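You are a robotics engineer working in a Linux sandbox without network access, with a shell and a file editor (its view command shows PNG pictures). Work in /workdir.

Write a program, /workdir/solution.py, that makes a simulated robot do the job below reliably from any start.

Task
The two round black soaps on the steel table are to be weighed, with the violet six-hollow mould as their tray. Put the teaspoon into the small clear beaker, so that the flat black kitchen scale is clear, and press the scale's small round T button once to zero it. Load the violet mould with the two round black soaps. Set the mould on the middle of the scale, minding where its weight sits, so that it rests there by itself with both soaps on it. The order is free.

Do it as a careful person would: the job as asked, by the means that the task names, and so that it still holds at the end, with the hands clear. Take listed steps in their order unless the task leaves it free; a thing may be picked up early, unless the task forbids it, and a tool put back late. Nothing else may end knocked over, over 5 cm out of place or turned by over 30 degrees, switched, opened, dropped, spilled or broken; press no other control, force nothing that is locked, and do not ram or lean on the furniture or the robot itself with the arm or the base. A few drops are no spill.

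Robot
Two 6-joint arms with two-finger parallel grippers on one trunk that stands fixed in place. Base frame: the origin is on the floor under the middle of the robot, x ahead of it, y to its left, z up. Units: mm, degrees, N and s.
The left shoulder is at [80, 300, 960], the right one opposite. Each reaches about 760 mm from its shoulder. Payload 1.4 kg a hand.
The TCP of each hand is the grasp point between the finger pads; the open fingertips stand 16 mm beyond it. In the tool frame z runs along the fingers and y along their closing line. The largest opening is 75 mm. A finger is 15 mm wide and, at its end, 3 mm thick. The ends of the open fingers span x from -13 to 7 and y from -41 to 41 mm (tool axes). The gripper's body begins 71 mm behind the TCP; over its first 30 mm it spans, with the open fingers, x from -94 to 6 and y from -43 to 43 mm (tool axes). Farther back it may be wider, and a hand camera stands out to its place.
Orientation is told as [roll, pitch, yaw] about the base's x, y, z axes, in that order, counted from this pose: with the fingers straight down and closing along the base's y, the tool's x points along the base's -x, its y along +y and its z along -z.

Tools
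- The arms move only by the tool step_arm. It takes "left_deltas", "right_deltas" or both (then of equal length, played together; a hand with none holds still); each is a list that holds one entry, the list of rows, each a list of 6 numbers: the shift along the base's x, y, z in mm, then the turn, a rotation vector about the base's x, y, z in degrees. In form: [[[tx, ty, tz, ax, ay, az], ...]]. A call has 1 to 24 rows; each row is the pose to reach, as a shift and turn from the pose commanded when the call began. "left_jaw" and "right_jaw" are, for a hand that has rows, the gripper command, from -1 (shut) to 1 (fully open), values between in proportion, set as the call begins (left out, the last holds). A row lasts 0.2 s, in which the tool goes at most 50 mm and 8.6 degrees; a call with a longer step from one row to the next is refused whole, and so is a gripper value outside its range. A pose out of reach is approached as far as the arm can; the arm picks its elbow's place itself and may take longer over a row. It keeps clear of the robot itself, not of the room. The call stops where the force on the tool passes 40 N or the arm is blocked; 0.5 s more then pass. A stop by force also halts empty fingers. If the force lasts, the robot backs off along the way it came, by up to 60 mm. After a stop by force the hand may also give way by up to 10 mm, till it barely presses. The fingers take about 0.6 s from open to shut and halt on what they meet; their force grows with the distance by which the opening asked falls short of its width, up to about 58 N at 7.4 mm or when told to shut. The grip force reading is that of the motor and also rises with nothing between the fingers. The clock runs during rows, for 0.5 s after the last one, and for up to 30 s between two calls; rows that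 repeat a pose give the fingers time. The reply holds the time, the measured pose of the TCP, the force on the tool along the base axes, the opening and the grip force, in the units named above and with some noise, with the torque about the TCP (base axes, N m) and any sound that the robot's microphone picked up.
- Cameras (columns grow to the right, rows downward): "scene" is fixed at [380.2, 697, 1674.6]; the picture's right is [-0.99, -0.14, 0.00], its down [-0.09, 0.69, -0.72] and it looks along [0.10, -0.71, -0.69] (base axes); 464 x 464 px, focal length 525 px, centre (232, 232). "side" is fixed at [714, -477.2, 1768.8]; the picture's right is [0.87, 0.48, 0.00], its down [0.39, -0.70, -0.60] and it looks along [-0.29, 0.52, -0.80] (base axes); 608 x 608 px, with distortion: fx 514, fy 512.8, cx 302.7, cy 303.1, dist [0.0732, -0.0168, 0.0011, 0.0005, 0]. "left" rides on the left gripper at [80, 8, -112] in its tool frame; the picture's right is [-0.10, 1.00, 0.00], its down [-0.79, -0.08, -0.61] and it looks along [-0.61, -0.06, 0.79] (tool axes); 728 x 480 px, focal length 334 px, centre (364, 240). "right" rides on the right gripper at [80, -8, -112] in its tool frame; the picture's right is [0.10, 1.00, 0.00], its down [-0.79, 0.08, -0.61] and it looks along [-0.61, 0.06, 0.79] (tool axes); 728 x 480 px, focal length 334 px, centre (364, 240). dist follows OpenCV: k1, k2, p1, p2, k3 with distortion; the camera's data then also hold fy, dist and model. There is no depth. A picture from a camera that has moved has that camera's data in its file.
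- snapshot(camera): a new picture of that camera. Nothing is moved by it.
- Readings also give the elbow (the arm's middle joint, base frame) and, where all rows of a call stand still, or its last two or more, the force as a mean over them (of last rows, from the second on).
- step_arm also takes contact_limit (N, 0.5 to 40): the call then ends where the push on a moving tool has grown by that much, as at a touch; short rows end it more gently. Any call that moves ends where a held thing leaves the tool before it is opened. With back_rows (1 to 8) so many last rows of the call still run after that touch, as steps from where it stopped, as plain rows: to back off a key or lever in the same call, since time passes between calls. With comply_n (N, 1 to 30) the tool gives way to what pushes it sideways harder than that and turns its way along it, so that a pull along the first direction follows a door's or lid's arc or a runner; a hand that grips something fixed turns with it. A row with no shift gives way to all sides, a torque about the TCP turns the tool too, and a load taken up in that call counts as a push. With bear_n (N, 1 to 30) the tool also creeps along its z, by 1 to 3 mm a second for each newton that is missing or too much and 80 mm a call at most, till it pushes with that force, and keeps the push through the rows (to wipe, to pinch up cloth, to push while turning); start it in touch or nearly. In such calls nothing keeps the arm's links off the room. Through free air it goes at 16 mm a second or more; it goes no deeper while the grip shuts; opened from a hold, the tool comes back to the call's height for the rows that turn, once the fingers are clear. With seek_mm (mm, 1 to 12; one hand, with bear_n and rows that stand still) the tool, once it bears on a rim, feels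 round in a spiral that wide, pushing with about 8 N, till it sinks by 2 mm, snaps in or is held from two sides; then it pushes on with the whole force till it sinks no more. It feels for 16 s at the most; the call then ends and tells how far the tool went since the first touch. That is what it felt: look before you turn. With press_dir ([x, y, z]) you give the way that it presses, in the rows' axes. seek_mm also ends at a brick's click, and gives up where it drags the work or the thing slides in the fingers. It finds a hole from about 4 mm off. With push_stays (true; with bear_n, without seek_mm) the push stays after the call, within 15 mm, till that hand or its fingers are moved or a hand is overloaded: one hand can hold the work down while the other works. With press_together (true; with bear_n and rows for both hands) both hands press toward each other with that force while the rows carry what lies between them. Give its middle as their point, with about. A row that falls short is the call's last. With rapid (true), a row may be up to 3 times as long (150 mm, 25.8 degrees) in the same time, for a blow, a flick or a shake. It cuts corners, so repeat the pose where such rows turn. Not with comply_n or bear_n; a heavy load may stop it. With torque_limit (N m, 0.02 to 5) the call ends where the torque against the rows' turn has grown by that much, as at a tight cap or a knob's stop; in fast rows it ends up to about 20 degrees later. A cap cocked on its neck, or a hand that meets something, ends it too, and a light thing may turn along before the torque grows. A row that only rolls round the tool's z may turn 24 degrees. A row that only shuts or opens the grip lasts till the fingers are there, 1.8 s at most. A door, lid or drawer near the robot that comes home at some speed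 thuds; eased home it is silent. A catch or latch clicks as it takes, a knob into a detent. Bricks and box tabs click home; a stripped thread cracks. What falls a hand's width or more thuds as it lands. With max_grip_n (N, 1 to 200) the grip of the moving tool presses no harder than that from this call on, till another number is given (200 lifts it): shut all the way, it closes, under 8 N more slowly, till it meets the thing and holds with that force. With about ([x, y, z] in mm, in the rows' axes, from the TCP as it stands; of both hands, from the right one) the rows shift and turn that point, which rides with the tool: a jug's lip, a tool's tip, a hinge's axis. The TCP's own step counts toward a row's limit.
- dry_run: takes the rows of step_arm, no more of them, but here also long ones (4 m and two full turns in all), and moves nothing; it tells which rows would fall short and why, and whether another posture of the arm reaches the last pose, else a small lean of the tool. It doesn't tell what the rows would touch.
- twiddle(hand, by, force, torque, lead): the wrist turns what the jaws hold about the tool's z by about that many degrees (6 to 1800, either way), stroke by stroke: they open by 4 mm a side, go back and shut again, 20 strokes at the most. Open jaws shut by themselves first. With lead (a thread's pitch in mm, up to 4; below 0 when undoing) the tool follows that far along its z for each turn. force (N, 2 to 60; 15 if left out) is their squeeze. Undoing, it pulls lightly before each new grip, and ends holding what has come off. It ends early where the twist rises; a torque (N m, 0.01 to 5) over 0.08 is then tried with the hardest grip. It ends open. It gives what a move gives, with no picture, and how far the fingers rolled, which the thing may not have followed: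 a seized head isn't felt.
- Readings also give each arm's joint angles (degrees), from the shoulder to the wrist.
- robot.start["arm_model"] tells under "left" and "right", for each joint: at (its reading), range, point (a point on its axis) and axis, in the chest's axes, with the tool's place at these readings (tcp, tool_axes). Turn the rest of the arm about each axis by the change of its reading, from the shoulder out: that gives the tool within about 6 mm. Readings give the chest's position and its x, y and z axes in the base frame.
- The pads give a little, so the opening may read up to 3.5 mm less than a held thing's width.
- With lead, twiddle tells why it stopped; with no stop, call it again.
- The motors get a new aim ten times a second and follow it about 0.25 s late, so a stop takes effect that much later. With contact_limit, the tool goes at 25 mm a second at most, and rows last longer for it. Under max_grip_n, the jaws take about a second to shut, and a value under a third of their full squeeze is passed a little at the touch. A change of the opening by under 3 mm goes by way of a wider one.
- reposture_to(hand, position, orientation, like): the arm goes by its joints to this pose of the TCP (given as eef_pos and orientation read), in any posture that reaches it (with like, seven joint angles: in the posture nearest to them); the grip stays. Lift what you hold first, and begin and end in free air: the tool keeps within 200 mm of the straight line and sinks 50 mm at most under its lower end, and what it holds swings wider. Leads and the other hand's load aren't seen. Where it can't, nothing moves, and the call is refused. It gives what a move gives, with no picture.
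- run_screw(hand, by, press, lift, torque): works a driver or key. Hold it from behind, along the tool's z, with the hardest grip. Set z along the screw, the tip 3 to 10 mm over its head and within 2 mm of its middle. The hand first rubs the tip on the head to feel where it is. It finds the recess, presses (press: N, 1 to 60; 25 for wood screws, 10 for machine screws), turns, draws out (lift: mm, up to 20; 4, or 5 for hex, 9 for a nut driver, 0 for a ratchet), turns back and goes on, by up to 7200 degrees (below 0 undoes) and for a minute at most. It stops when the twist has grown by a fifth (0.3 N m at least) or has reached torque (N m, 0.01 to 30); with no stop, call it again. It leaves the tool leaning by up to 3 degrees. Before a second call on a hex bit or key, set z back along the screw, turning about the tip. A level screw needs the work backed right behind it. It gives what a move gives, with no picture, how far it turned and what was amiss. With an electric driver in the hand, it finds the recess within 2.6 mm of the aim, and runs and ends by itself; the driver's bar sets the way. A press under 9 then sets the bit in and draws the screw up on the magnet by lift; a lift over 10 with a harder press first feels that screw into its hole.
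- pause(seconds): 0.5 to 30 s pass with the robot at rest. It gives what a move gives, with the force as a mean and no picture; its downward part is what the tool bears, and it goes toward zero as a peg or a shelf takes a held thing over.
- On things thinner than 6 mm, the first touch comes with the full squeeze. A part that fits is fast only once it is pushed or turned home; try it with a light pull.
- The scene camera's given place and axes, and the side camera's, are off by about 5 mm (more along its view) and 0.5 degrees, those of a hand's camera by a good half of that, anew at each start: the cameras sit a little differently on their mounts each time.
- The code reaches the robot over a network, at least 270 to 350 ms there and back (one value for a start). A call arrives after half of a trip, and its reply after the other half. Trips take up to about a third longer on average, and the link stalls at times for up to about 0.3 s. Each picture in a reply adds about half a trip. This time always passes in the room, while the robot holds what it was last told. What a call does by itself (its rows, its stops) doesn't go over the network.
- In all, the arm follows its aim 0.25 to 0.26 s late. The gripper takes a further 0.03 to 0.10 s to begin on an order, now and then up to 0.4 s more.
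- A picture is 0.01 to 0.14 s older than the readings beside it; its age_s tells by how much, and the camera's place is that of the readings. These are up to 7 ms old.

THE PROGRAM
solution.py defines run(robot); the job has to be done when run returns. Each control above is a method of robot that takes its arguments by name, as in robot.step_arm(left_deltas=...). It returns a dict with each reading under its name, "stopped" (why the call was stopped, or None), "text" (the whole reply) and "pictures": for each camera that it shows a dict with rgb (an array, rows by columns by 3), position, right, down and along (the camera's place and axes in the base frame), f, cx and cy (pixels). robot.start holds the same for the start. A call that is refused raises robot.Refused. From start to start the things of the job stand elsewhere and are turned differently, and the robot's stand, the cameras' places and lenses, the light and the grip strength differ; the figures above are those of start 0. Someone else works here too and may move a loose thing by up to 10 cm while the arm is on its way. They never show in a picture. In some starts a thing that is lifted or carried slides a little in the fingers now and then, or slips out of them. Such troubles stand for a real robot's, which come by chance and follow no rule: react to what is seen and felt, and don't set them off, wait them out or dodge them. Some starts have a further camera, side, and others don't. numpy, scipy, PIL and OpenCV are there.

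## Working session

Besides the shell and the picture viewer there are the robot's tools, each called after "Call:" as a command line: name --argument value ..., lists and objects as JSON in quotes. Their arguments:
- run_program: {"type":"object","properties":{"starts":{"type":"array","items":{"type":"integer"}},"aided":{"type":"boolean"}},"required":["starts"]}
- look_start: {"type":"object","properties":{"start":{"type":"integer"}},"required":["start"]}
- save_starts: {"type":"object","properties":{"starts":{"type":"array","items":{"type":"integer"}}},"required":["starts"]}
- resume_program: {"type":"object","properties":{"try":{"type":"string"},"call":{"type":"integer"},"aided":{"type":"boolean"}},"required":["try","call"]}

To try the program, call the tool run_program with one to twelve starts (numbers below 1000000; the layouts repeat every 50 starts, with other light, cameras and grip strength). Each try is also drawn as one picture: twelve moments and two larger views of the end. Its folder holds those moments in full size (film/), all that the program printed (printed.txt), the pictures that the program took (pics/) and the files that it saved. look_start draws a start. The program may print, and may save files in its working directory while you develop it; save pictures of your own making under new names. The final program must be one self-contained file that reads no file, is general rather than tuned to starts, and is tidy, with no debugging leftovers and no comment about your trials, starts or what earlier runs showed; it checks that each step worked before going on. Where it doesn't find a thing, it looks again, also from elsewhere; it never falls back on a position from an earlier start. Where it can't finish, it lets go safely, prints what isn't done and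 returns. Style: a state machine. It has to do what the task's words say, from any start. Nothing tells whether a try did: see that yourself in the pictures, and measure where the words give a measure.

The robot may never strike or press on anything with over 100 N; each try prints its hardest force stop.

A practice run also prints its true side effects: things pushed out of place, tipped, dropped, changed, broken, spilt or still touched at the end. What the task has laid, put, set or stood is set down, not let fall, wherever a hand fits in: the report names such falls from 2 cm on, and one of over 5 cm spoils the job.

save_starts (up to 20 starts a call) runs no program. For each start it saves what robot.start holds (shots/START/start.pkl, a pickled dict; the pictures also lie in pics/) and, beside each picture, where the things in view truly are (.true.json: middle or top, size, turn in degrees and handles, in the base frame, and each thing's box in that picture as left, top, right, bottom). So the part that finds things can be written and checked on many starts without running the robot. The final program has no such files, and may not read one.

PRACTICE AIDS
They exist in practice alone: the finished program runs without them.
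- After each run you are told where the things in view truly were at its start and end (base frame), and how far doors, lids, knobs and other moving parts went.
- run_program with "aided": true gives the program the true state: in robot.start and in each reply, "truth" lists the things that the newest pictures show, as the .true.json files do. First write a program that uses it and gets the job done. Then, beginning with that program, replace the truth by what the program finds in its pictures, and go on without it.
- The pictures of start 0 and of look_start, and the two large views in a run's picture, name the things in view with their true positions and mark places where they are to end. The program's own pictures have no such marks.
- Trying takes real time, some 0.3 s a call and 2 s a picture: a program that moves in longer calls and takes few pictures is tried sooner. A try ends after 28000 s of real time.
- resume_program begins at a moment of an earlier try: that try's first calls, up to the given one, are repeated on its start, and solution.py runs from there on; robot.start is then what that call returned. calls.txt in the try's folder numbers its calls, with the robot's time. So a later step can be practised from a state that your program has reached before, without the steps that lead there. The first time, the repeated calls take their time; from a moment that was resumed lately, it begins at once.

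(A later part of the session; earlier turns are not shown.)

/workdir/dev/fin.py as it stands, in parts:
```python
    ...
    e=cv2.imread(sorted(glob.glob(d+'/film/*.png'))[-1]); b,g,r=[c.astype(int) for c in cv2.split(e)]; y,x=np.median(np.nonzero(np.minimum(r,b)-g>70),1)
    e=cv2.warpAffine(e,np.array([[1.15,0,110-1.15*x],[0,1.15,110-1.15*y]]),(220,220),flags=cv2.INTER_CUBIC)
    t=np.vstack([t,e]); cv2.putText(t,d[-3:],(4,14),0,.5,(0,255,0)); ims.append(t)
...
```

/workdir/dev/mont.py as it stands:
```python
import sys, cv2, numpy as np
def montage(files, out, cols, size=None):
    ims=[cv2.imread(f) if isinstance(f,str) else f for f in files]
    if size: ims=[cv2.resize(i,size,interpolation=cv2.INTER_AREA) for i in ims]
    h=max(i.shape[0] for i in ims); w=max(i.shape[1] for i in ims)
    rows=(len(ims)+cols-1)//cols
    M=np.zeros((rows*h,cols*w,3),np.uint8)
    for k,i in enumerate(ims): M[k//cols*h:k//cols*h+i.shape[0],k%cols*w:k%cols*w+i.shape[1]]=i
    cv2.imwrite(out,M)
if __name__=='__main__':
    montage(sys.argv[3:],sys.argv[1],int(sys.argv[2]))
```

View /workdir/dev/m.png

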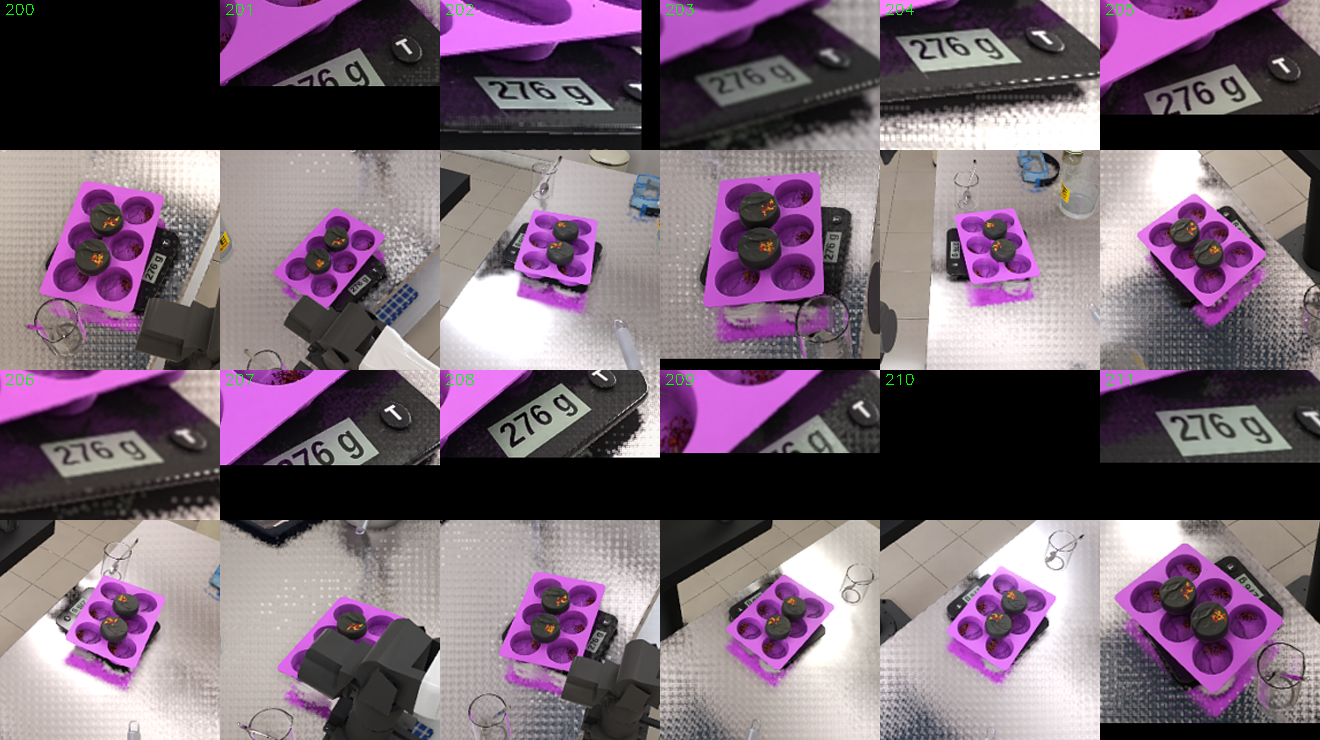

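Call:
run_program --starts '[212,213,214,215,217,218,219,220,221,222,223,224]'

```text
start 212: the program ran to its end; ended at 243 s after 146 calls; force stops 0; side effects: none; picture: runs/038_start212/film.png
truly, at the start (base frame, mm): teaspoon middle [517.0, 135.0, 925.0], turned -96.0 degrees; lab beaker middle [553.0, 381.0, 947.0], turned 151.0 degrees; kitchen scale tare button middle [484.0, 45.0, 919.0], slid to -0.0 (shut 0.0, open 2.0); round charcoal soap middle [480.0, -330.0, 912.0], turned -90.0 degrees; left violet soap mould middle [520.0, -130.0, 915.0], turned 0.0 degrees; round charcoal soap middle [600.0, -330.0, 912.0], turned -90.0 degrees; kitchen scale pan top [588.0, 100.0, 918.0], turned -90.0 degrees; kitchen scale middle [570.0, 100.0, 909.0], turned -90.0 degrees
truly, at the end (base frame, mm): teaspoon middle [563.0, 401.0, 971.0], turned -114.0 degrees; lab beaker middle [553.0, 381.0, 947.0], turned 151.0 degrees; round charcoal soap middle [599.0, 58.0, 960.0], turned -52.0 degrees; left violet soap mould middle [583.0, 95.0, 933.0], turned 9.0 degrees; round charcoal soap middle [587.0, 137.0, 960.0], turned -54.0 degrees; kitchen scale pan top [588.0, 100.0, 918.0], turned -90.0 degrees; kitchen scale middle [570.0, 100.0, 909.0], turned -90.0 degrees
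truly, parts that move: kitchen scale tare button slides from 0 (shut) to 2 (open) mm: -0 at the start, -0 to 2 on the way, -0 at the end; blender's run key slides from 0 (shut) to 2 (open) mm: -0 at the start, -0 to -0 on the way, -0 at the end
Done.

start 213: the program ran to its end; ended at 244 s after 142 calls; force stops 0; side effects: none; picture: runs/038_start213/film.png
truly, at the start (base frame, mm): teaspoon middle [531.0, 167.0, 925.0], turned -133.0 degrees; lab beaker middle [510.0, 389.0, 947.0], turned 78.0 degrees; kitchen scale tare button middle [484.0, 95.0, 919.0], slid to -0.0 (shut 0.0, open 2.0); round charcoal soap middle [480.0, -280.0, 912.0], turned -90.0 degrees; left violet soap mould middle [520.0, -80.0, 915.0], turned 0.0 degrees; round charcoal soap middle [600.0, -280.0, 912.0], turned -90.0 degrees; kitchen scale pan top [588.0, 150.0, 918.0], turned -90.0 degrees; kitchen scale middle [570.0, 150.0, 909.0], turned -90.0 degrees
truly, at the end (base frame, mm): teaspoon middle [515.0, 397.0, 965.0], turned -155.0 degrees; lab beaker middle [507.0, 392.0, 947.0], turned 76.0 degrees; kitchen scale tare button middle [484.0, 95.0, 919.0], slid to -0.0 (shut 0.0, open 2.0); round charcoal soap middle [602.0, 109.0, 960.0], turned -56.0 degrees; left violet soap mould middle [585.0, 147.0, 933.0], turned 10.0 degrees; round charcoal soap middle [588.0, 187.0, 960.0], turned -53.0 degrees; kitchen scale pan top [588.0, 150.0, 918.0], turned -90.0 degrees; kitchen scale middle [570.0, 150.0, 909.0], turned -90.0 degrees
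truly, parts that move: kitchen scale tare button slides from 0 (shut) to 2 (open) mm: -0 at the start, -0 to 2 on the way, -0 at the end
Done.

start 214: the program ran to its end; ended at 266 s after 150 calls; force stops 0; side effects: none; picture: runs/038_start214/film.png
truly, at the start (base frame, mm): teaspoon middle [524.0, 178.0, 925.0], turned -55.0 degrees; lab beaker middle [652.0, 312.0, 947.0], turned -73.0 degrees; kitchen scale tare button middle [484.0, 95.0, 919.0], slid to -0.0 (shut 0.0, open 2.0); round charcoal soap middle [480.0, -280.0, 912.0], turned -90.0 degrees; left violet soap mould middle [520.0, -80.0, 915.0], turned 0.0 degrees; round charcoal soap middle [600.0, -280.0, 912.0], turned -90.0 degrees; kitchen scale pan top [588.0, 150.0, 918.0], turned -90.0 degrees; kitchen scale middle [570.0, 150.0, 909.0], turned -90.0 degrees
truly, at the end (base frame, mm): teaspoon middle [641.0, 313.0, 963.0], turned 3.0 degrees; lab beaker middle [651.0, 311.0, 947.0], turned -72.0 degrees; kitchen scale tare button middle [484.0, 95.0, 919.0], slid to -0.0 (shut 0.0, open 2.0); round charcoal soap middle [613.0, 118.0, 960.0], turned -41.0 degrees; left violet soap mould middle [585.0, 150.0, 933.0], turned 30.0 degrees; round charcoal soap middle [576.0, 191.0, 960.0], turned -33.0 degrees; kitchen scale pan top [588.0, 150.0, 918.0], turned -90.0 degrees; kitchen scale middle [570.0, 150.0, 909.0], turned -90.0 degrees
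truly, parts that move: kitchen scale tare button slides from 0 (shut) to 2 (open) mm: -0 at the start, -0 to 2 on the way, -0 at the end; blender's run key slides from 0 (shut) to 2 (open) mm: -0 at the start, -0 to -0 on the way, -0 at the end; induction plate heat dial turns from 210 (shut) to 0 (open) degrees: 210 at the start, 210 to 210 on the way, 210 at the end
clear_scale: the spoon is not where it was
Done.

start 215: the program ran to its end; ended at 239 s after 141 calls; force stops 0; side effects: none; picture: runs/038_start215/film.png
truly, at the start (base frame, mm): teaspoon middle [508.0, 83.0, 925.0], turned -56.0 degrees; lab beaker middle [595.0, 296.0, 947.0], turned -57.0 degrees; kitchen scale tare button middle [484.0, 45.0, 919.0], slid to -0.0 (shut 0.0, open 2.0); round charcoal soap middle [480.0, -330.0, 912.0], turned -90.0 degrees; left violet soap mould middle [520.0, -130.0, 915.0], turned 0.0 degrees; round charcoal soap middle [600.0, -330.0, 912.0], turned -90.0 degrees; kitchen scale pan top [588.0, 100.0, 918.0], turned -90.0 degrees; kitchen scale middle [570.0, 100.0, 909.0], turned -90.0 degrees
truly, at the end (base frame, mm): teaspoon middle [592.0, 288.0, 964.0], turned 60.0 degrees; lab beaker middle [595.0, 297.0, 947.0], turned -57.0 degrees; kitchen scale tare button middle [484.0, 45.0, 919.0], slid to -0.0 (shut 0.0, open 2.0); round charcoal soap middle [604.0, 62.0, 960.0], turned -57.0 degrees; left violet soap mould middle [587.0, 97.0, 933.0], turned 9.0 degrees; round charcoal soap middle [591.0, 139.0, 960.0], turned -54.0 degrees; kitchen scale pan top [588.0, 100.0, 918.0], turned -90.0 degrees; kitchen scale middle [570.0, 100.0, 909.0], turned -90.0 degrees
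truly, parts that move: kitchen scale tare button slides from 0 (shut) to 2 (open) mm: -0 at the start, -0 to 2 on the way, -0 at the end
Done.

start 217: the program ran to its end; ended at 240 s after 139 calls; force stops 0; side effects: none; picture: runs/038_start217/film.png
truly, at the start (base frame, mm): teaspoon middle [559.0, 127.0, 925.0], turned -87.0 degrees; lab beaker middle [525.0, 290.0, 947.0], turned -82.0 degrees; kitchen scale tare button middle [484.0, 45.0, 919.0], slid to -0.0 (shut 0.0, open 2.0); round charcoal soap middle [480.0, -330.0, 912.0], turned -90.0 degrees; left violet soap mould middle [520.0, -130.0, 915.0], turned 0.0 degrees; round charcoal soap middle [600.0, -330.0, 912.0], turned -90.0 degrees; kitchen scale pan top [588.0, 100.0, 918.0], turned -90.0 degrees; kitchen scale middle [570.0, 100.0, 909.0], turned -90.0 degrees
truly, at the end (base frame, mm): teaspoon middle [535.0, 306.0, 970.0], turned -137.0 degrees; lab beaker middle [525.0, 290.0, 947.0], turned -82.0 degrees; kitchen scale tare button middle [484.0, 45.0, 919.0], slid to -0.0 (shut 0.0, open 2.0); round charcoal soap middle [601.0, 67.0, 960.0], turned -60.0 degrees; left violet soap mould middle [586.0, 105.0, 933.0], turned 11.0 degrees; round charcoal soap middle [587.0, 148.0, 960.0], turned -51.0 degrees; kitchen scale pan top [588.0, 100.0, 918.0], turned -90.0 degrees; kitchen scale middle [570.0, 100.0, 909.0], turned -90.0 degrees
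truly, parts that move: kitchen scale tare button slides from 0 (shut) to 2 (open) mm: -0 at the start, -0 to 2 on the way, -0 at the end
Done.

start 218: the program ran to its end; ended at 338 s after 176 calls; force stops 0; side effects: none; picture: runs/038_start218/film.png
truly, at the start (base frame, mm): teaspoon middle [509.0, 38.0, 925.0], turned 84.0 degrees; lab beaker middle [602.0, 222.0, 947.0], turned -34.0 degrees; kitchen scale tare button middle [484.0, -5.0, 919.0], slid to -0.0 (shut 0.0, open 2.0); round charcoal soap middle [480.0, -380.0, 912.0], turned -90.0 degrees; left violet soap mould middle [520.0, -180.0, 915.0], turned 0.0 degrees; round charcoal soap middle [600.0, -380.0, 912.0], turned -90.0 degrees; kitchen scale pan top [588.0, 50.0, 918.0], turned -90.0 degrees; kitchen scale middle [570.0, 50.0, 909.0], turned -90.0 degrees
truly, at the end (base frame, mm): teaspoon middle [612.0, 201.0, 971.0], turned 111.0 degrees; lab beaker middle [602.0, 222.0, 947.0], turned -34.0 degrees; kitchen scale tare button middle [484.0, -5.0, 919.0], slid to -0.0 (shut 0.0, open 2.0); round charcoal soap middle [597.0, 11.0, 960.0], turned -50.0 degrees; left violet soap mould middle [585.0, 49.0, 933.0], turned 0.0 degrees; round charcoal soap middle [595.0, 89.0, 960.0], turned -63.0 degrees; kitchen scale pan top [588.0, 50.0, 918.0], turned -90.0 degrees; kitchen scale middle [570.0, 50.0, 909.0], turned -90.0 degrees
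truly, parts that move: kitchen scale tare button slides from 0 (shut) to 2 (open) mm: -0 at the start, -0 to 2 on the way, -0 at the end; induction plate heat dial turns from 210 (shut) to 0 (open) degrees: 210 at the start, 210 to 210 on the way, 210 at the end
clear_scale: the spoon is not where it was
Done.

start 219: the program ran to its end; ended at 405 s after 232 calls; force stops 0; side effects: none; picture: runs/038_start219/film.png
truly, at the start (base frame, mm): teaspoon middle [609.0, 124.0, 925.0], turned -158.0 degrees; lab beaker middle [497.0, 397.0, 947.0], turned -146.0 degrees; kitchen scale tare button middle [484.0, 45.0, 919.0], slid to -0.0 (shut 0.0, open 2.0); round charcoal soap middle [480.0, -330.0, 912.0], turned -90.0 degrees; left violet soap mould middle [520.0, -130.0, 915.0], turned 0.0 degrees; round charcoal soap middle [600.0, -330.0, 912.0], turned -90.0 degrees; kitchen scale pan top [588.0, 100.0, 918.0], turned -90.0 degrees; kitchen scale middle [570.0, 100.0, 909.0], turned -90.0 degrees
truly, at the end (base frame, mm): teaspoon middle [501.0, 390.0, 964.0], turned 136.0 degrees; lab beaker middle [498.0, 397.0, 947.0], turned -146.0 degrees; kitchen scale tare button middle [484.0, 45.0, 919.0], slid to -0.0 (shut 0.0, open 2.0); round charcoal soap middle [604.0, 63.0, 960.0], turned -51.0 degrees; left violet soap mould middle [583.0, 99.0, 933.0], turned 10.0 degrees; round charcoal soap middle [588.0, 139.0, 960.0], turned -53.0 degrees; kitchen scale pan top [588.0, 100.0, 918.0], turned -90.0 degrees; kitchen scale middle [570.0, 100.0, 909.0], turned -90.0 degrees
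truly, parts that move: kitchen scale tare button slides from 0 (shut) to 2 (open) mm: -0 at the start, -0 to 2 on the way, -0 at the end
clear_scale: the left arm was stopped: stopped in row 8 (left hand): the held thing left the tool; the commanded pose is now the measured one
clear_scale: the left arm was stopped: stopped in row 7 (left hand): the held thing left the tool; the commanded pose is now the measured one
load_soap: the right arm was stopped: stopped in row 8 (right hand): the held thing left the tool; the commanded pose is now the measured one
Done.

start 220: the program ran to its end; ended at 232 s after 143 calls; force stops 0; side effects: none; picture: runs/038_start220/film.png
truly, at the start (base frame, mm): teaspoon middle [573.0, 127.0, 925.0], turned -15.0 degrees; lab beaker middle [578.0, 315.0, 947.0], turned -8.0 degrees; kitchen scale tare button middle [484.0, 45.0, 919.0], slid to -0.0 (shut 0.0, open 2.0); round charcoal soap middle [480.0, -330.0, 912.0], turned -90.0 degrees; left violet soap mould middle [520.0, -130.0, 915.0], turned 0.0 degrees; round charcoal soap middle [600.0, -330.0, 912.0], turned -90.0 degrees; kitchen scale pan top [588.0, 100.0, 918.0], turned -90.0 degrees; kitchen scale middle [570.0, 100.0, 909.0], turned -90.0 degrees
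truly, at the end (base frame, mm): teaspoon middle [593.0, 334.0, 971.0], turned -130.0 degrees; lab beaker middle [578.0, 315.0, 947.0], turned -8.0 degrees; kitchen scale tare button middle [484.0, 45.0, 919.0], slid to -0.0 (shut 0.0, open 2.0); round charcoal soap middle [599.0, 62.0, 960.0], turned -50.0 degrees; left violet soap mould middle [585.0, 99.0, 933.0], turned 10.0 degrees; round charcoal soap middle [589.0, 141.0, 960.0], turned -52.0 degrees; kitchen scale pan top [588.0, 100.0, 918.0], turned -90.0 degrees; kitchen scale middle [570.0, 100.0, 909.0], turned -90.0 degrees
truly, parts that move: kitchen scale tare button slides from 0 (shut) to 2 (open) mm: -0 at the start, -0 to 2 on the way, -0 at the end; blender's run key slides from 0 (shut) to 2 (open) mm: -0 at the start, -0 to -0 on the way, -0 at the end
Done.

start 221: the program ran to its end; ended at 309 s after 178 calls; force stops 0; side effects: none; picture: runs/038_start221/film.png
truly, at the start (base frame, mm): teaspoon middle [592.0, 71.0, 925.0], turned 4.0 degrees; lab beaker middle [556.0, 196.0, 947.0], turned -71.0 degrees; kitchen scale tare button middle [484.0, -5.0, 919.0], slid to -0.0 (shut 0.0, open 2.0); round charcoal soap middle [480.0, -380.0, 912.0], turned -90.0 degrees; left violet soap mould middle [520.0, -180.0, 915.0], turned 0.0 degrees; round charcoal soap middle [600.0, -380.0, 912.0], turned -90.0 degrees; kitchen scale pan top [588.0, 50.0, 918.0], turned -90.0 degrees; kitchen scale middle [570.0, 50.0, 909.0], turned -90.0 degrees
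truly, at the end (base frame, mm): teaspoon middle [543.0, 204.0, 964.0], turned 87.0 degrees; lab beaker middle [544.0, 214.0, 947.0], turned -68.0 degrees; kitchen scale tare button middle [484.0, -5.0, 919.0], slid to -0.0 (shut 0.0, open 2.0); round charcoal soap middle [602.0, 7.0, 960.0], turned -61.0 degrees; left violet soap mould middle [586.0, 44.0, 933.0], turned 9.0 degrees; round charcoal soap middle [586.0, 84.0, 960.0], turned -45.0 degrees; kitchen scale pan top [588.0, 50.0, 918.0], turned -90.0 degrees; kitchen scale middle [570.0, 50.0, 909.0], turned -90.0 degrees
truly, parts that move: kitchen scale tare button slides from 0 (shut) to 2 (open) mm: -0 at the start, -0 to 2 on the way, -0 at the end; induction plate heat dial turns from 210 (shut) to 0 (open) degrees: 210 at the start, 210 to 210 on the way, 210 at the end
load_soap: the soap 1 is not where it was
Done.

start 222: the program ran to its end; ended at 257 s after 143 calls; force stops 0; side effects: none; picture: runs/038_start222/film.png
truly, at the start (base frame, mm): teaspoon middle [514.0, 190.0, 925.0], turned -22.0 degrees; lab beaker middle [536.0, 343.0, 947.0], turned 94.0 degrees; kitchen scale tare button middle [484.0, 95.0, 919.0], slid to -0.0 (shut 0.0, open 2.0); round charcoal soap middle [480.0, -280.0, 912.0], turned -90.0 degrees; left violet soap mould middle [520.0, -80.0, 915.0], turned 0.0 degrees; round charcoal soap middle [600.0, -280.0, 912.0], turned -90.0 degrees; kitchen scale pan top [588.0, 150.0, 918.0], turned -90.0 degrees; kitchen scale middle [570.0, 150.0, 909.0], turned -90.0 degrees
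truly, at the end (base frame, mm): teaspoon middle [519.0, 340.0, 970.0], turned 41.0 degrees; lab beaker middle [536.0, 343.0, 947.0], turned 94.0 degrees; kitchen scale tare button middle [484.0, 95.0, 919.0], slid to -0.0 (shut 0.0, open 2.0); round charcoal soap middle [601.0, 110.0, 960.0], turned -62.0 degrees; left violet soap mould middle [585.0, 148.0, 933.0], turned 10.0 degrees; round charcoal soap middle [590.0, 190.0, 960.0], turned -53.0 degrees; kitchen scale pan top [588.0, 150.0, 918.0], turned -90.0 degrees; kitchen scale middle [570.0, 150.0, 909.0], turned -90.0 degrees
truly, parts that move: kitchen scale tare button slides from 0 (shut) to 2 (open) mm: -0 at the start, -0 to 2 on the way, -0 at the end; blender's run key slides from 0 (shut) to 2 (open) mm: -0 at the start, -0 to -0 on the way, -0 at the end
clear_scale: the spoon is not where it was
Done.

start 223: the program ran to its end; ended at 287 s after 165 calls; force stops 0; side effects: none; picture: runs/038_start223/film.png
truly, at the start (base frame, mm): teaspoon middle [673.0, 145.0, 925.0], turned -138.0 degrees; lab beaker middle [688.0, 333.0, 947.0], turned 43.0 degrees; kitchen scale tare button middle [534.0, 95.0, 919.0], slid to -0.0 (shut 0.0, open 2.0); round charcoal soap middle [530.0, -280.0, 912.0], turned -90.0 degrees; left violet soap mould middle [570.0, -80.0, 915.0], turned 0.0 degrees; round charcoal soap middle [650.0, -280.0, 912.0], turned -90.0 degrees; kitchen scale pan top [638.0, 150.0, 918.0], turned -90.0 degrees; kitchen scale middle [620.0, 150.0, 909.0], turned -90.0 degrees
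truly, at the end (base frame, mm): teaspoon middle [695.0, 328.0, 964.0], turned 130.0 degrees; lab beaker middle [688.0, 333.0, 947.0], turned 43.0 degrees; kitchen scale tare button middle [534.0, 95.0, 919.0], slid to -0.0 (shut 0.0, open 2.0); round charcoal soap middle [650.0, 111.0, 960.0], turned -68.0 degrees; left violet soap mould middle [636.0, 150.0, 933.0], turned 5.0 degrees; round charcoal soap middle [646.0, 193.0, 960.0], turned -75.0 degrees; kitchen scale pan top [638.0, 150.0, 918.0], turned -90.0 degrees; kitchen scale middle [620.0, 150.0, 909.0], turned -90.0 degrees
truly, parts that move: kitchen scale tare button slides from 0 (shut) to 2 (open) mm: -0 at the start, -0 to 2 on the way, -0 at the end; blender's run key slides from 0 (shut) to 2 (open) mm: -0 at the start, -0 to -0 on the way, -0 at the end; induction plate heat dial turns from 210 (shut) to 0 (open) degrees: 210 at the start, 210 to 210 on the way, 210 at the end
Done.

start 224: the program ran to its end; ended at 236 s after 140 calls; force stops 0; side effects: none; picture: runs/038_start224/film.png
truly, at the start (base frame, mm): teaspoon middle [522.0, 119.0, 925.0], turned -48.0 degrees; lab beaker middle [604.0, 351.0, 947.0], turned -91.0 degrees; kitchen scale tare button middle [484.0, 45.0, 919.0], slid to -0.0 (shut 0.0, open 2.0); round charcoal soap middle [480.0, -330.0, 912.0], turned -90.0 degrees; left violet soap mould middle [520.0, -130.0, 915.0], turned 0.0 degrees; round charcoal soap middle [600.0, -330.0, 912.0], turned -90.0 degrees; kitchen scale pan top [588.0, 100.0, 918.0], turned -90.0 degrees; kitchen scale middle [570.0, 100.0, 909.0], turned -90.0 degrees
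truly, at the end (base frame, mm): teaspoon middle [608.0, 359.0, 964.0], turned -81.0 degrees; lab beaker middle [604.0, 351.0, 947.0], turned -91.0 degrees; round charcoal soap middle [603.0, 60.0, 960.0], turned -61.0 degrees; left violet soap mould middle [585.0, 96.0, 933.0], turned 9.0 degrees; round charcoal soap middle [590.0, 139.0, 960.0], turned -53.0 degrees; kitchen scale pan top [588.0, 100.0, 918.0], turned -90.0 degrees; kitchen scale middle [570.0, 100.0, 909.0], turned -90.0 degrees
truly, parts that move: kitchen scale tare button slides from 0 (shut) to 2 (open) mm: -0 at the start, -0 to 2 on the way, -0 at the end; induction plate heat dial turns from 210 (shut) to 0 (open) degrees: 210 at the start, 210 to 210 on the way, 210 at the end
Done.
```

Call:
run_program --starts '[225,226,227,228,229,230,231,232,233,234,235,236]'

```text
start 225: the program ran to its end; ended at 283 s after 162 calls; force stops 0; side effects: none; picture: runs/039_start225/film.png
truly, at the start (base frame, mm): teaspoon middle [580.0, 84.0, 925.0], turned 60.0 degrees; lab beaker middle [612.0, 311.0, 947.0], turned -159.0 degrees; kitchen scale tare button middle [484.0, 45.0, 919.0], slid to -0.0 (shut 0.0, open 2.0); round charcoal soap middle [480.0, -330.0, 912.0], turned -90.0 degrees; left violet soap mould middle [520.0, -130.0, 915.0], turned 0.0 degrees; round charcoal soap middle [600.0, -330.0, 912.0], turned -90.0 degrees; kitchen scale pan top [588.0, 100.0, 918.0], turned -90.0 degrees; kitchen scale middle [570.0, 100.0, 909.0], turned -90.0 degrees
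truly, at the end (base frame, mm): teaspoon middle [633.0, 315.0, 972.0], turned -153.0 degrees; lab beaker middle [612.0, 311.0, 947.0], turned -159.0 degrees; kitchen scale tare button middle [484.0, 45.0, 919.0], slid to -0.0 (shut 0.0, open 2.0); round charcoal soap middle [601.0, 61.0, 960.0], turned -56.0 degrees; left violet soap mould middle [586.0, 99.0, 933.0], turned 9.0 degrees; round charcoal soap middle [590.0, 142.0, 960.0], turned -53.0 degrees; kitchen scale pan top [588.0, 100.0, 918.0], turned -90.0 degrees; kitchen scale middle [570.0, 100.0, 909.0], turned -90.0 degrees
truly, parts that move: kitchen scale tare button slides from 0 (shut) to 2 (open) mm: -0 at the start, -0 to 2 on the way, -0 at the end; induction plate heat dial turns from 210 (shut) to 0 (open) degrees: 210 at the start, 210 to 210 on the way, 210 at the end
Done.

start 226: the program ran to its end; ended at 418 s after 219 calls; force stops 0; side effects: none; picture: runs/039_start226/film.png
truly, at the start (base frame, mm): teaspoon middle [673.0, 32.0, 925.0], turned 46.0 degrees; lab beaker middle [676.0, 227.0, 947.0], turned 130.0 degrees; kitchen scale tare button middle [534.0, -5.0, 919.0], slid to -0.0 (shut 0.0, open 2.0); round charcoal soap middle [530.0, -380.0, 912.0], turned -90.0 degrees; left violet soap mould middle [570.0, -180.0, 915.0], turned 0.0 degrees; round charcoal soap middle [650.0, -380.0, 912.0], turned -90.0 degrees; kitchen scale pan top [638.0, 50.0, 918.0], turned -90.0 degrees; kitchen scale middle [620.0, 50.0, 909.0], turned -90.0 degrees; splash goggles middle [816.0, 441.0, 919.0], turned -87.0 degrees
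truly, at the end (base frame, mm): teaspoon middle [697.0, 234.0, 971.0], turned -152.0 degrees; lab beaker middle [676.0, 227.0, 947.0], turned 130.0 degrees; kitchen scale tare button middle [534.0, -5.0, 919.0], slid to -0.0 (shut 0.0, open 2.0); round charcoal soap middle [649.0, 16.0, 960.0], turned -57.0 degrees; left violet soap mould middle [635.0, 53.0, 933.0], turned 5.0 degrees; round charcoal soap middle [643.0, 94.0, 960.0], turned -59.0 degrees; kitchen scale pan top [638.0, 50.0, 918.0], turned -90.0 degrees
truly, parts that move: kitchen scale tare button slides from 0 (shut) to 2 (open) mm: -0 at the start, -0 to 2 on the way, -0 at the end; blender's run key slides from 0 (shut) to 2 (open) mm: -0 at the start, -0 to -0 on the way, -0 at the end; induction plate heat dial turns from 210 (shut) to 0 (open) degrees: 210 at the start, 210 to 210 on the way, 210 at the end
set_mould: the right arm was stopped: stopped in row 7 (right hand): the held thing left the tool; the commanded pose is now the measured one
Done.

start 227: the program ran to its end; ended at 306 s after 163 calls; force stops 0; side effects: none; picture: runs/039_start227/film.png
truly, at the start (base frame, mm): teaspoon middle [626.0, 117.0, 925.0], turned 119.0 degrees; lab beaker middle [510.0, 270.0, 947.0], turned 71.0 degrees; kitchen scale tare button middle [484.0, 45.0, 919.0], slid to -0.0 (shut 0.0, open 2.0); round charcoal soap middle [480.0, -330.0, 912.0], turned -90.0 degrees; left violet soap mould middle [520.0, -130.0, 915.0], turned 0.0 degrees; round charcoal soap middle [600.0, -330.0, 912.0], turned -90.0 degrees; kitchen scale pan top [588.0, 100.0, 918.0], turned -90.0 degrees; kitchen scale middle [570.0, 100.0, 909.0], turned -90.0 degrees
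truly, at the end (base frame, mm): teaspoon middle [525.0, 288.0, 970.0], turned -125.0 degrees; lab beaker middle [511.0, 271.0, 947.0], turned 71.0 degrees; kitchen scale tare button middle [484.0, 45.0, 919.0], slid to -0.0 (shut 0.0, open 2.0); round charcoal soap middle [605.0, 64.0, 960.0], turned -46.0 degrees; left violet soap mould middle [587.0, 100.0, 933.0], turned 10.0 degrees; round charcoal soap middle [589.0, 141.0, 960.0], turned -53.0 degrees; kitchen scale pan top [588.0, 100.0, 918.0], turned -90.0 degrees; kitchen scale middle [570.0, 100.0, 909.0], turned -90.0 degrees
truly, parts that move: kitchen scale tare button slides from 0 (shut) to 2 (open) mm: -0 at the start, -0 to 2 on the way, -0 at the end
Done.

start 228: the program ran to its end; ended at 327 s after 177 calls; force stops 0; side effects: none; picture: runs/039_start228/film.png
truly, at the start (base frame, mm): teaspoon middle [576.0, 123.0, 925.0], turned 165.0 degrees; lab beaker middle [608.0, 314.0, 947.0], turned 141.0 degrees; kitchen scale tare button middle [434.0, 45.0, 919.0], slid to -0.0 (shut 0.0, open 2.0); round charcoal soap middle [430.0, -330.0, 912.0], turned -90.0 degrees; left violet soap mould middle [470.0, -130.0, 915.0], turned 0.0 degrees; round charcoal soap middle [550.0, -330.0, 912.0], turned -90.0 degrees; kitchen scale pan top [538.0, 100.0, 918.0], turned -90.0 degrees; kitchen scale middle [520.0, 100.0, 909.0], turned -90.0 degrees; splash goggles middle [716.0, 491.0, 919.0], turned -87.0 degrees
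truly, at the end (base frame, mm): teaspoon middle [616.0, 311.0, 963.0], turned 134.0 degrees; lab beaker middle [608.0, 314.0, 947.0], turned 141.0 degrees; kitchen scale tare button middle [434.0, 45.0, 919.0], slid to -0.0 (shut 0.0, open 2.0); round charcoal soap middle [557.0, 69.0, 960.0], turned -39.0 degrees; left violet soap mould middle [544.0, 106.0, 933.0], turned 10.0 degrees; round charcoal soap middle [544.0, 148.0, 960.0], turned -50.0 degrees; kitchen scale pan top [538.0, 100.0, 918.0], turned -90.0 degrees; kitchen scale middle [520.0, 100.0, 909.0], turned -90.0 degrees
truly, parts that move: kitchen scale tare button slides from 0 (shut) to 2 (open) mm: -0 at the start, -0 to 2 on the way, -0 at the end; induction plate heat dial turns from 210 (shut) to 0 (open) degrees: 210 at the start, 210 to 210 on the way, 210 at the end
Done.

start 229: the program ran to its end; ended at 405 s after 223 calls; force stops 0; side effects: none; picture: runs/039_start229/film.png
truly, at the start (base frame, mm): teaspoon middle [495.0, 49.0, 925.0], turned 53.0 degrees; lab beaker middle [488.0, 279.0, 947.0], turned 45.0 degrees; kitchen scale tare button middle [434.0, -5.0, 919.0], slid to -0.0 (shut 0.0, open 2.0); round charcoal soap middle [430.0, -380.0, 912.0], turned -90.0 degrees; left violet soap mould middle [470.0, -180.0, 915.0], turned 0.0 degrees; round charcoal soap middle [550.0, -380.0, 912.0], turned -90.0 degrees; kitchen scale pan top [538.0, 50.0, 918.0], turned -90.0 degrees; kitchen scale middle [520.0, 50.0, 909.0], turned -90.0 degrees; splash goggles middle [716.0, 441.0, 919.0], turned -87.0 degrees
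truly, at the end (base frame, mm): teaspoon middle [501.0, 297.0, 970.0], turned -121.0 degrees; lab beaker middle [488.0, 279.0, 947.0], turned 45.0 degrees; kitchen scale tare button middle [434.0, -5.0, 919.0], slid to -0.0 (shut 0.0, open 2.0); round charcoal soap middle [538.0, 11.0, 960.0], turned -31.0 degrees; left violet soap mould middle [530.0, 49.0, 933.0], turned 9.0 degrees; round charcoal soap middle [530.0, 87.0, 960.0], turned -51.0 degrees; kitchen scale pan top [538.0, 50.0, 918.0], turned -90.0 degrees; kitchen scale middle [520.0, 50.0, 909.0], turned -90.0 degrees; splash goggles middle [716.0, 441.0, 919.0], turned -87.0 degrees
truly, parts that move: kitchen scale tare button slides from 0 (shut) to 2 (open) mm: -0 at the start, -0 to 1.9 on the way, -0 at the end
clear_scale: the left arm was stopped: stopped in row 4 (left hand): the held thing left the tool; the commanded pose is now the measured one
set_mould: the right arm was stopped: stopped in row 18 (right hand): the held thing left the tool; the commanded pose is now the measured one
Done.

start 230: the program ran to its end; ended at 265 s after 147 calls; force stops 0; side effects: none; picture: runs/039_start230/film.png
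truly, at the start (base frame, mm): teaspoon middle [565.0, 44.0, 925.0], turned 90.0 degrees; lab beaker middle [528.0, 277.0, 947.0], turned 66.0 degrees; kitchen scale tare button middle [534.0, -5.0, 919.0], slid to -0.0 (shut 0.0, open 2.0); round charcoal soap middle [530.0, -380.0, 912.0], turned -90.0 degrees; left violet soap mould middle [570.0, -180.0, 915.0], turned 0.0 degrees; round charcoal soap middle [650.0, -380.0, 912.0], turned -90.0 degrees; kitchen scale pan top [638.0, 50.0, 918.0], turned -90.0 degrees; kitchen scale middle [620.0, 50.0, 909.0], turned -90.0 degrees
truly, at the end (base frame, mm): teaspoon middle [525.0, 270.0, 964.0], turned 58.0 degrees; lab beaker middle [532.0, 274.0, 947.0], turned 72.0 degrees; kitchen scale tare button middle [534.0, -5.0, 919.0], slid to -0.0 (shut 0.0, open 2.0); round charcoal soap middle [651.0, 17.0, 960.0], turned -62.0 degrees; left violet soap mould middle [634.0, 53.0, 933.0], turned 10.0 degrees; round charcoal soap middle [635.0, 95.0, 960.0], turned -46.0 degrees
truly, parts that move: kitchen scale tare button slides from 0 (shut) to 2 (open) mm: -0 at the start, -0 to 2 on the way, -0 at the end
Done.

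start 231: the program ran to its end; ended at 507 s after 262 calls; force stops 0; side effects: none; picture: runs/039_start231/film.png
truly, at the start (base frame, mm): teaspoon middle [589.0, 189.0, 925.0], turned -159.0 degrees; lab beaker middle [514.0, 419.0, 947.0], turned -70.0 degrees; kitchen scale tare button middle [484.0, 95.0, 919.0], slid to -0.0 (shut 0.0, open 2.0); round charcoal soap middle [480.0, -280.0, 912.0], turned -90.0 degrees; left violet soap mould middle [520.0, -80.0, 915.0], turned 0.0 degrees; round charcoal soap middle [600.0, -280.0, 912.0], turned -90.0 degrees; kitchen scale pan top [588.0, 150.0, 918.0], turned -90.0 degrees; kitchen scale middle [570.0, 150.0, 909.0], turned -90.0 degrees
truly, at the end (base frame, mm): teaspoon middle [521.0, 410.0, 964.0], turned 145.0 degrees; lab beaker middle [514.0, 419.0, 947.0], turned -70.0 degrees; kitchen scale tare button middle [484.0, 95.0, 919.0], slid to -0.0 (shut 0.0, open 2.0); round charcoal soap middle [599.0, 113.0, 960.0], turned -53.0 degrees; left violet soap mould middle [583.0, 150.0, 933.0], turned 10.0 degrees; round charcoal soap middle [580.0, 189.0, 960.0], turned -51.0 degrees; kitchen scale pan top [588.0, 150.0, 918.0], turned -90.0 degrees; kitchen scale middle [570.0, 150.0, 909.0], turned -90.0 degrees
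truly, parts that move: kitchen scale tare button slides from 0 (shut) to 2 (open) mm: -0 at the start, -0 to 2 on the way, -0 at the end; blender's run key slides from 0 (shut) to 2 (open) mm: -0 at the start, -0 to -0 on the way, -0 at the end
clear_scale: the spoon is not where it was
insert_spoon: the left arm was stopped: stopped in row 8 (left hand): the held thing left the tool; the commanded pose is now the measured one
set_mould: the left arm was stopped: stopped in row 18 (left hand): the held thing left the tool; the commanded pose is now the measured one
Done.

start 232: the program ran to its end; ended at 296 s after 160 calls; force stops 0; side effects: none; picture: runs/039_start232/film.png
truly, at the start (base frame, mm): teaspoon middle [585.0, 182.0, 925.0], turned -155.0 degrees; lab beaker middle [646.0, 381.0, 947.0], turned -68.0 degrees; kitchen scale tare button middle [534.0, 95.0, 919.0], slid to -0.0 (shut 0.0, open 2.0); round charcoal soap middle [530.0, -280.0, 912.0], turned -90.0 degrees; left violet soap mould middle [570.0, -80.0, 915.0], turned 0.0 degrees; round charcoal soap middle [650.0, -280.0, 912.0], turned -90.0 degrees; kitchen scale pan top [638.0, 150.0, 918.0], turned -90.0 degrees; kitchen scale middle [620.0, 150.0, 909.0], turned -90.0 degrees
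truly, at the end (base frame, mm): teaspoon middle [664.0, 393.0, 971.0], turned -146.0 degrees; lab beaker middle [647.0, 381.0, 947.0], turned -68.0 degrees; kitchen scale tare button middle [534.0, 95.0, 919.0], slid to -0.0 (shut 0.0, open 2.0); round charcoal soap middle [653.0, 112.0, 960.0], turned -64.0 degrees; left violet soap mould middle [635.0, 148.0, 933.0], turned 10.0 degrees; round charcoal soap middle [637.0, 189.0, 960.0], turned -56.0 degrees; kitchen scale pan top [638.0, 150.0, 918.0], turned -90.0 degrees; kitchen scale middle [620.0, 150.0, 909.0], turned -90.0 degrees
truly, parts that move: kitchen scale tare button slides from 0 (shut) to 2 (open) mm: -0 at the start, -0 to 2 on the way, -0 at the end; blender's run key slides from 0 (shut) to 2 (open) mm: -0 at the start, -0 to -0 on the way, -0 at the end; induction plate heat dial turns from 210 (shut) to 0 (open) degrees: 210 at the start, 210 to 210 on the way, 210 at the end
Done.

start 233: the program ran to its end; ended at 354 s after 191 calls; force stops 0; side effects: none; picture: runs/039_start233/film.png
truly, at the start (base frame, mm): teaspoon middle [627.0, 84.0, 925.0], turned 142.0 degrees; lab beaker middle [534.0, 327.0, 947.0], turned -7.0 degrees; kitchen scale tare button middle [534.0, 45.0, 919.0], slid to -0.0 (shut 0.0, open 2.0); round charcoal soap middle [530.0, -330.0, 912.0], turned -90.0 degrees; left violet soap mould middle [570.0, -130.0, 915.0], turned 0.0 degrees; round charcoal soap middle [650.0, -330.0, 912.0], turned -90.0 degrees; kitchen scale pan top [638.0, 100.0, 918.0], turned -90.0 degrees; kitchen scale middle [620.0, 100.0, 909.0], turned -90.0 degrees; splash goggles middle [816.0, 491.0, 919.0], turned -87.0 degrees
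truly, at the end (base frame, mm): teaspoon middle [547.0, 340.0, 968.0], turned -134.0 degrees; lab beaker middle [534.0, 327.0, 947.0], turned -7.0 degrees; kitchen scale tare button middle [534.0, 45.0, 919.0], slid to -0.0 (shut 0.0, open 2.0); round charcoal soap middle [654.0, 62.0, 960.0], turned -53.0 degrees; left violet soap mould middle [635.0, 98.0, 933.0], turned 10.0 degrees; round charcoal soap middle [638.0, 138.0, 960.0], turned -56.0 degrees; kitchen scale pan top [638.0, 100.0, 918.0], turned -90.0 degrees; kitchen scale middle [620.0, 100.0, 909.0], turned -90.0 degrees
truly, parts that move: kitchen scale tare button slides from 0 (shut) to 2 (open) mm: -0 at the start, -0 to 2 on the way, -0 at the end
insert_spoon: the beaker is out of reach with this grip
Done.

start 234: the program ran to its end; ended at 272 s after 147 calls; force stops 0; side effects: none; picture: runs/039_start234/film.png
truly, at the start (base frame, mm): teaspoon middle [561.0, 101.0, 925.0], turned -101.0 degrees; lab beaker middle [465.0, 277.0, 947.0], turned 145.0 degrees; kitchen scale tare button middle [484.0, 45.0, 919.0], slid to -0.0 (shut 0.0, open 2.0); round charcoal soap middle [480.0, -330.0, 912.0], turned -90.0 degrees; left violet soap mould middle [520.0, -130.0, 915.0], turned 0.0 degrees; round charcoal soap middle [600.0, -330.0, 912.0], turned -90.0 degrees; kitchen scale pan top [588.0, 100.0, 918.0], turned -90.0 degrees; kitchen scale middle [570.0, 100.0, 909.0], turned -90.0 degrees
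truly, at the end (base frame, mm): teaspoon middle [447.0, 265.0, 970.0], turned 34.0 degrees; lab beaker middle [465.0, 277.0, 947.0], turned 145.0 degrees; kitchen scale tare button middle [484.0, 45.0, 919.0], slid to -0.0 (shut 0.0, open 2.0); round charcoal soap middle [602.0, 65.0, 960.0], turned -45.0 degrees; left violet soap mould middle [585.0, 101.0, 933.0], turned 10.0 degrees; round charcoal soap middle [587.0, 143.0, 960.0], turned -53.0 degrees; kitchen scale pan top [588.0, 100.0, 918.0], turned -90.0 degrees; kitchen scale middle [570.0, 100.0, 909.0], turned -90.0 degrees
truly, parts that move: kitchen scale tare button slides from 0 (shut) to 2 (open) mm: -0 at the start, -0 to 2 on the way, -0 at the end
Done.

start 235: the program ran to its end; ended at 252 s after 141 calls; force stops 0; side effects: none; picture: runs/039_start235/film.png
truly, at the start (base frame, mm): teaspoon middle [528.0, 124.0, 925.0], turned 0.0 degrees; lab beaker middle [428.0, 364.0, 947.0], turned 16.0 degrees; kitchen scale tare button middle [434.0, 95.0, 919.0], slid to -0.0 (shut 0.0, open 2.0); round charcoal soap middle [430.0, -280.0, 912.0], turned -90.0 degrees; left violet soap mould middle [470.0, -80.0, 915.0], turned 0.0 degrees; round charcoal soap middle [550.0, -280.0, 912.0], turned -90.0 degrees; kitchen scale pan top [538.0, 150.0, 918.0], turned -90.0 degrees; kitchen scale middle [520.0, 150.0, 909.0], turned -90.0 degrees
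truly, at the end (base frame, mm): teaspoon middle [446.0, 350.0, 971.0], turned 150.0 degrees; lab beaker middle [429.0, 363.0, 947.0], turned 16.0 degrees; kitchen scale tare button middle [434.0, 95.0, 919.0], slid to -0.0 (shut 0.0, open 2.0); round charcoal soap middle [551.0, 111.0, 960.0], turned -56.0 degrees; left violet soap mould middle [535.0, 148.0, 933.0], turned 9.0 degrees; round charcoal soap middle [537.0, 188.0, 960.0], turned -52.0 degrees; kitchen scale pan top [538.0, 150.0, 918.0], turned -90.0 degrees; kitchen scale middle [520.0, 150.0, 909.0], turned -90.0 degrees
truly, parts that move: kitchen scale tare button slides from 0 (shut) to 2 (open) mm: -0 at the start, -0 to 2 on the way, -0 at the end
Done.

start 236: the program ran to its end; ended at 327 s after 174 calls; force stops 0; side effects: none; picture: runs/039_start236/film.png
truly, at the start (base frame, mm): teaspoon middle [557.0, 144.0, 925.0], turned 158.0 degrees; lab beaker middle [437.0, 344.0, 947.0], turned -27.0 degrees; kitchen scale tare button middle [434.0, 45.0, 919.0], slid to -0.0 (shut 0.0, open 2.0); round charcoal soap middle [430.0, -330.0, 912.0], turned -90.0 degrees; left violet soap mould middle [470.0, -130.0, 915.0], turned 0.0 degrees; round charcoal soap middle [550.0, -330.0, 912.0], turned -90.0 degrees; kitchen scale pan top [538.0, 100.0, 918.0], turned -90.0 degrees; kitchen scale middle [520.0, 100.0, 909.0], turned -90.0 degrees; splash goggles middle [716.0, 491.0, 919.0], turned -87.0 degrees
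truly, at the end (base frame, mm): teaspoon middle [445.0, 348.0, 964.0], turned -133.0 degrees; lab beaker middle [437.0, 344.0, 947.0], turned -27.0 degrees; kitchen scale tare button middle [434.0, 45.0, 919.0], slid to -0.0 (shut 0.0, open 2.0); round charcoal soap middle [549.0, 61.0, 960.0], turned -38.0 degrees; left violet soap mould middle [534.0, 100.0, 933.0], turned 10.0 degrees; round charcoal soap middle [536.0, 141.0, 960.0], turned -50.0 degrees; kitchen scale pan top [538.0, 100.0, 918.0], turned -90.0 degrees; kitchen scale middle [520.0, 100.0, 909.0], turned -90.0 degrees
truly, parts that move: kitchen scale tare button slides from 0 (shut) to 2 (open) mm: -0 at the start, -0 to 2 on the way, -0 at the end
clear_scale: the spoon is not where it was
clear_scale: the spoon has rolled in the fingers
Done.
```

```bash
cd /workdir/dev; sed -i 's/(220,220),flags=cv2.INTER_CUBIC)/(220,220),flags=cv2.INTER_CUBIC)[25:195]/' fin.py; python3 fin.py '03[89]'
```

```text
(no output)
```

View /workdir/dev/m.png

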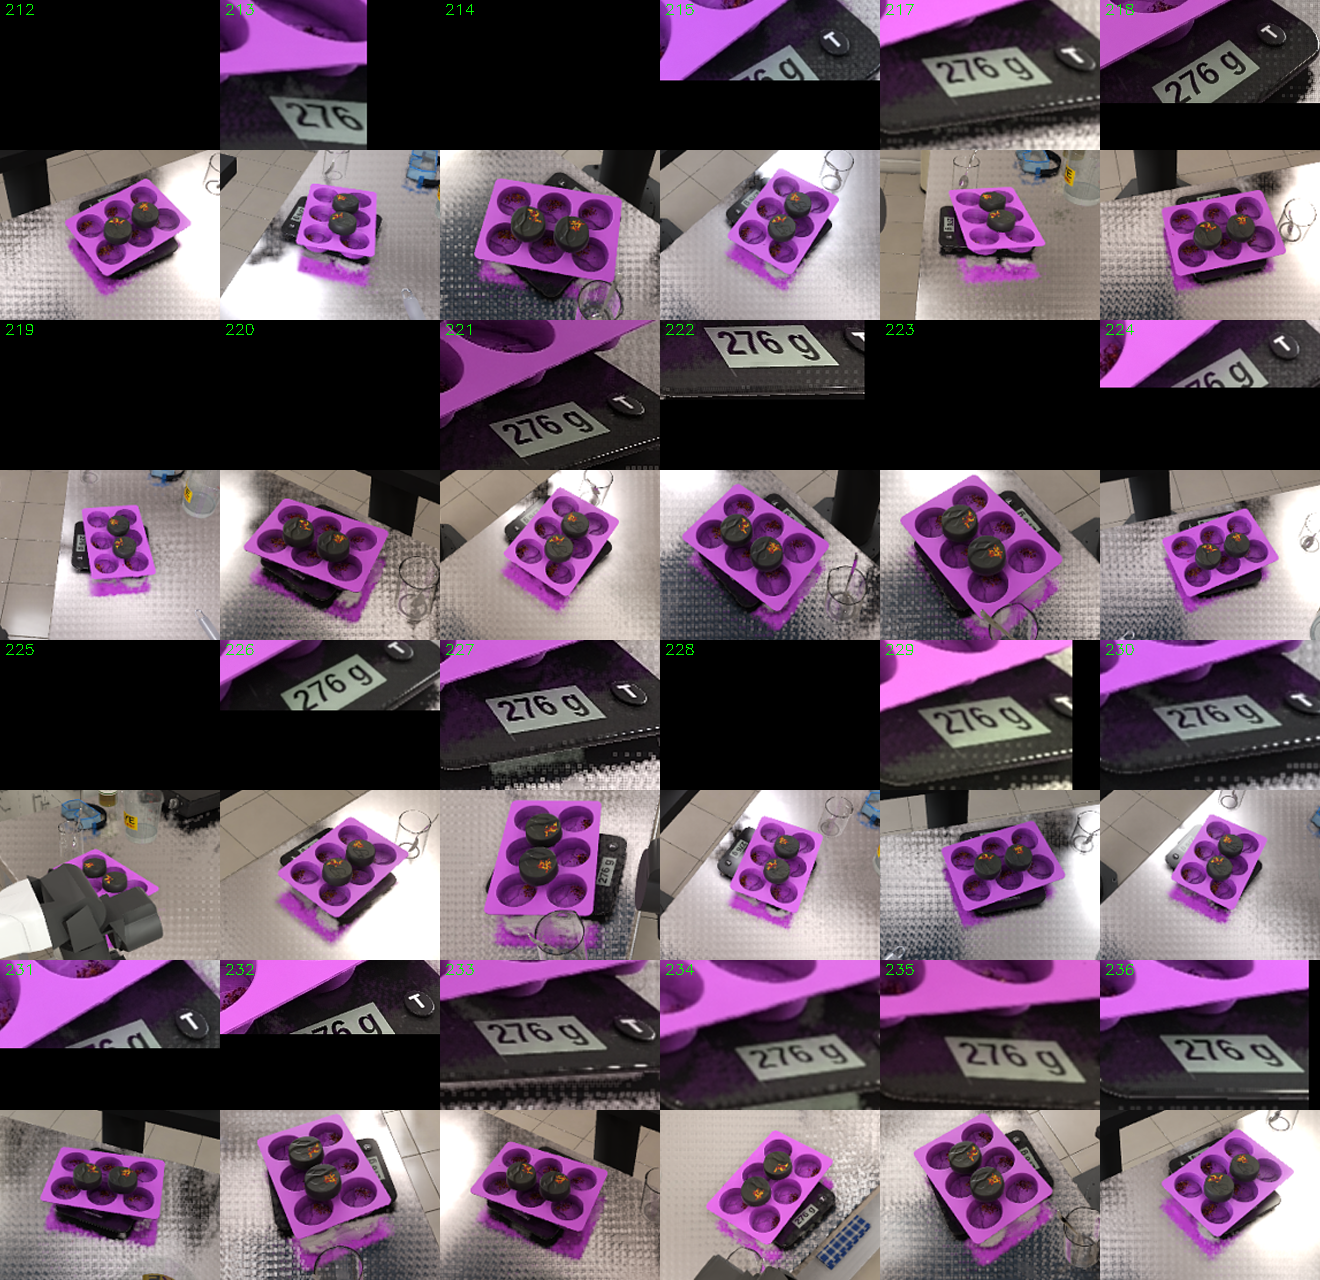

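```bash
cd /workdir; head -c 500 runs/039_start231/calls.txt; echo; grep -c -i click runs/03[789]_*/calls.txt | cut -d: -f2 | tr '\n' ' '
```

```text
1 2.0 s step_arm
2 4.0 s step_arm
3 5.6 s step_arm
4 7.1 s step_arm
5 7.4 s snapshot
6 8.0 s snapshot
7 11.9 s step_arm
8 12.3 s snapshot
9 12.8 s snapshot
10 13.3 s snapshot
11 16.2 s step_arm
12 16.6 s snapshot
13 20.6 s step_arm
14 20.9 s snapshot
15 23.5 s step_arm
16 26.3 s step_arm
17 26.7 s snapshot
18 27.2 s snapshot
19 27.8 s snapshot
20 32.0 s step_arm
21 32.4 s snapshot
22 37.1 s step_arm
23 37.5 s snapshot
24 40.6 s step_arm
25 43.6 s step_arm
26 43.9 s snapshot
27 57.2 s step_arm
28
0 0 0 0 0 0 0 0 0 0 0 0 0 0 0 0 0 0 0 0 0 0 0 0 0 0 0 0 0 0 0 0 0 0 0 0 
```

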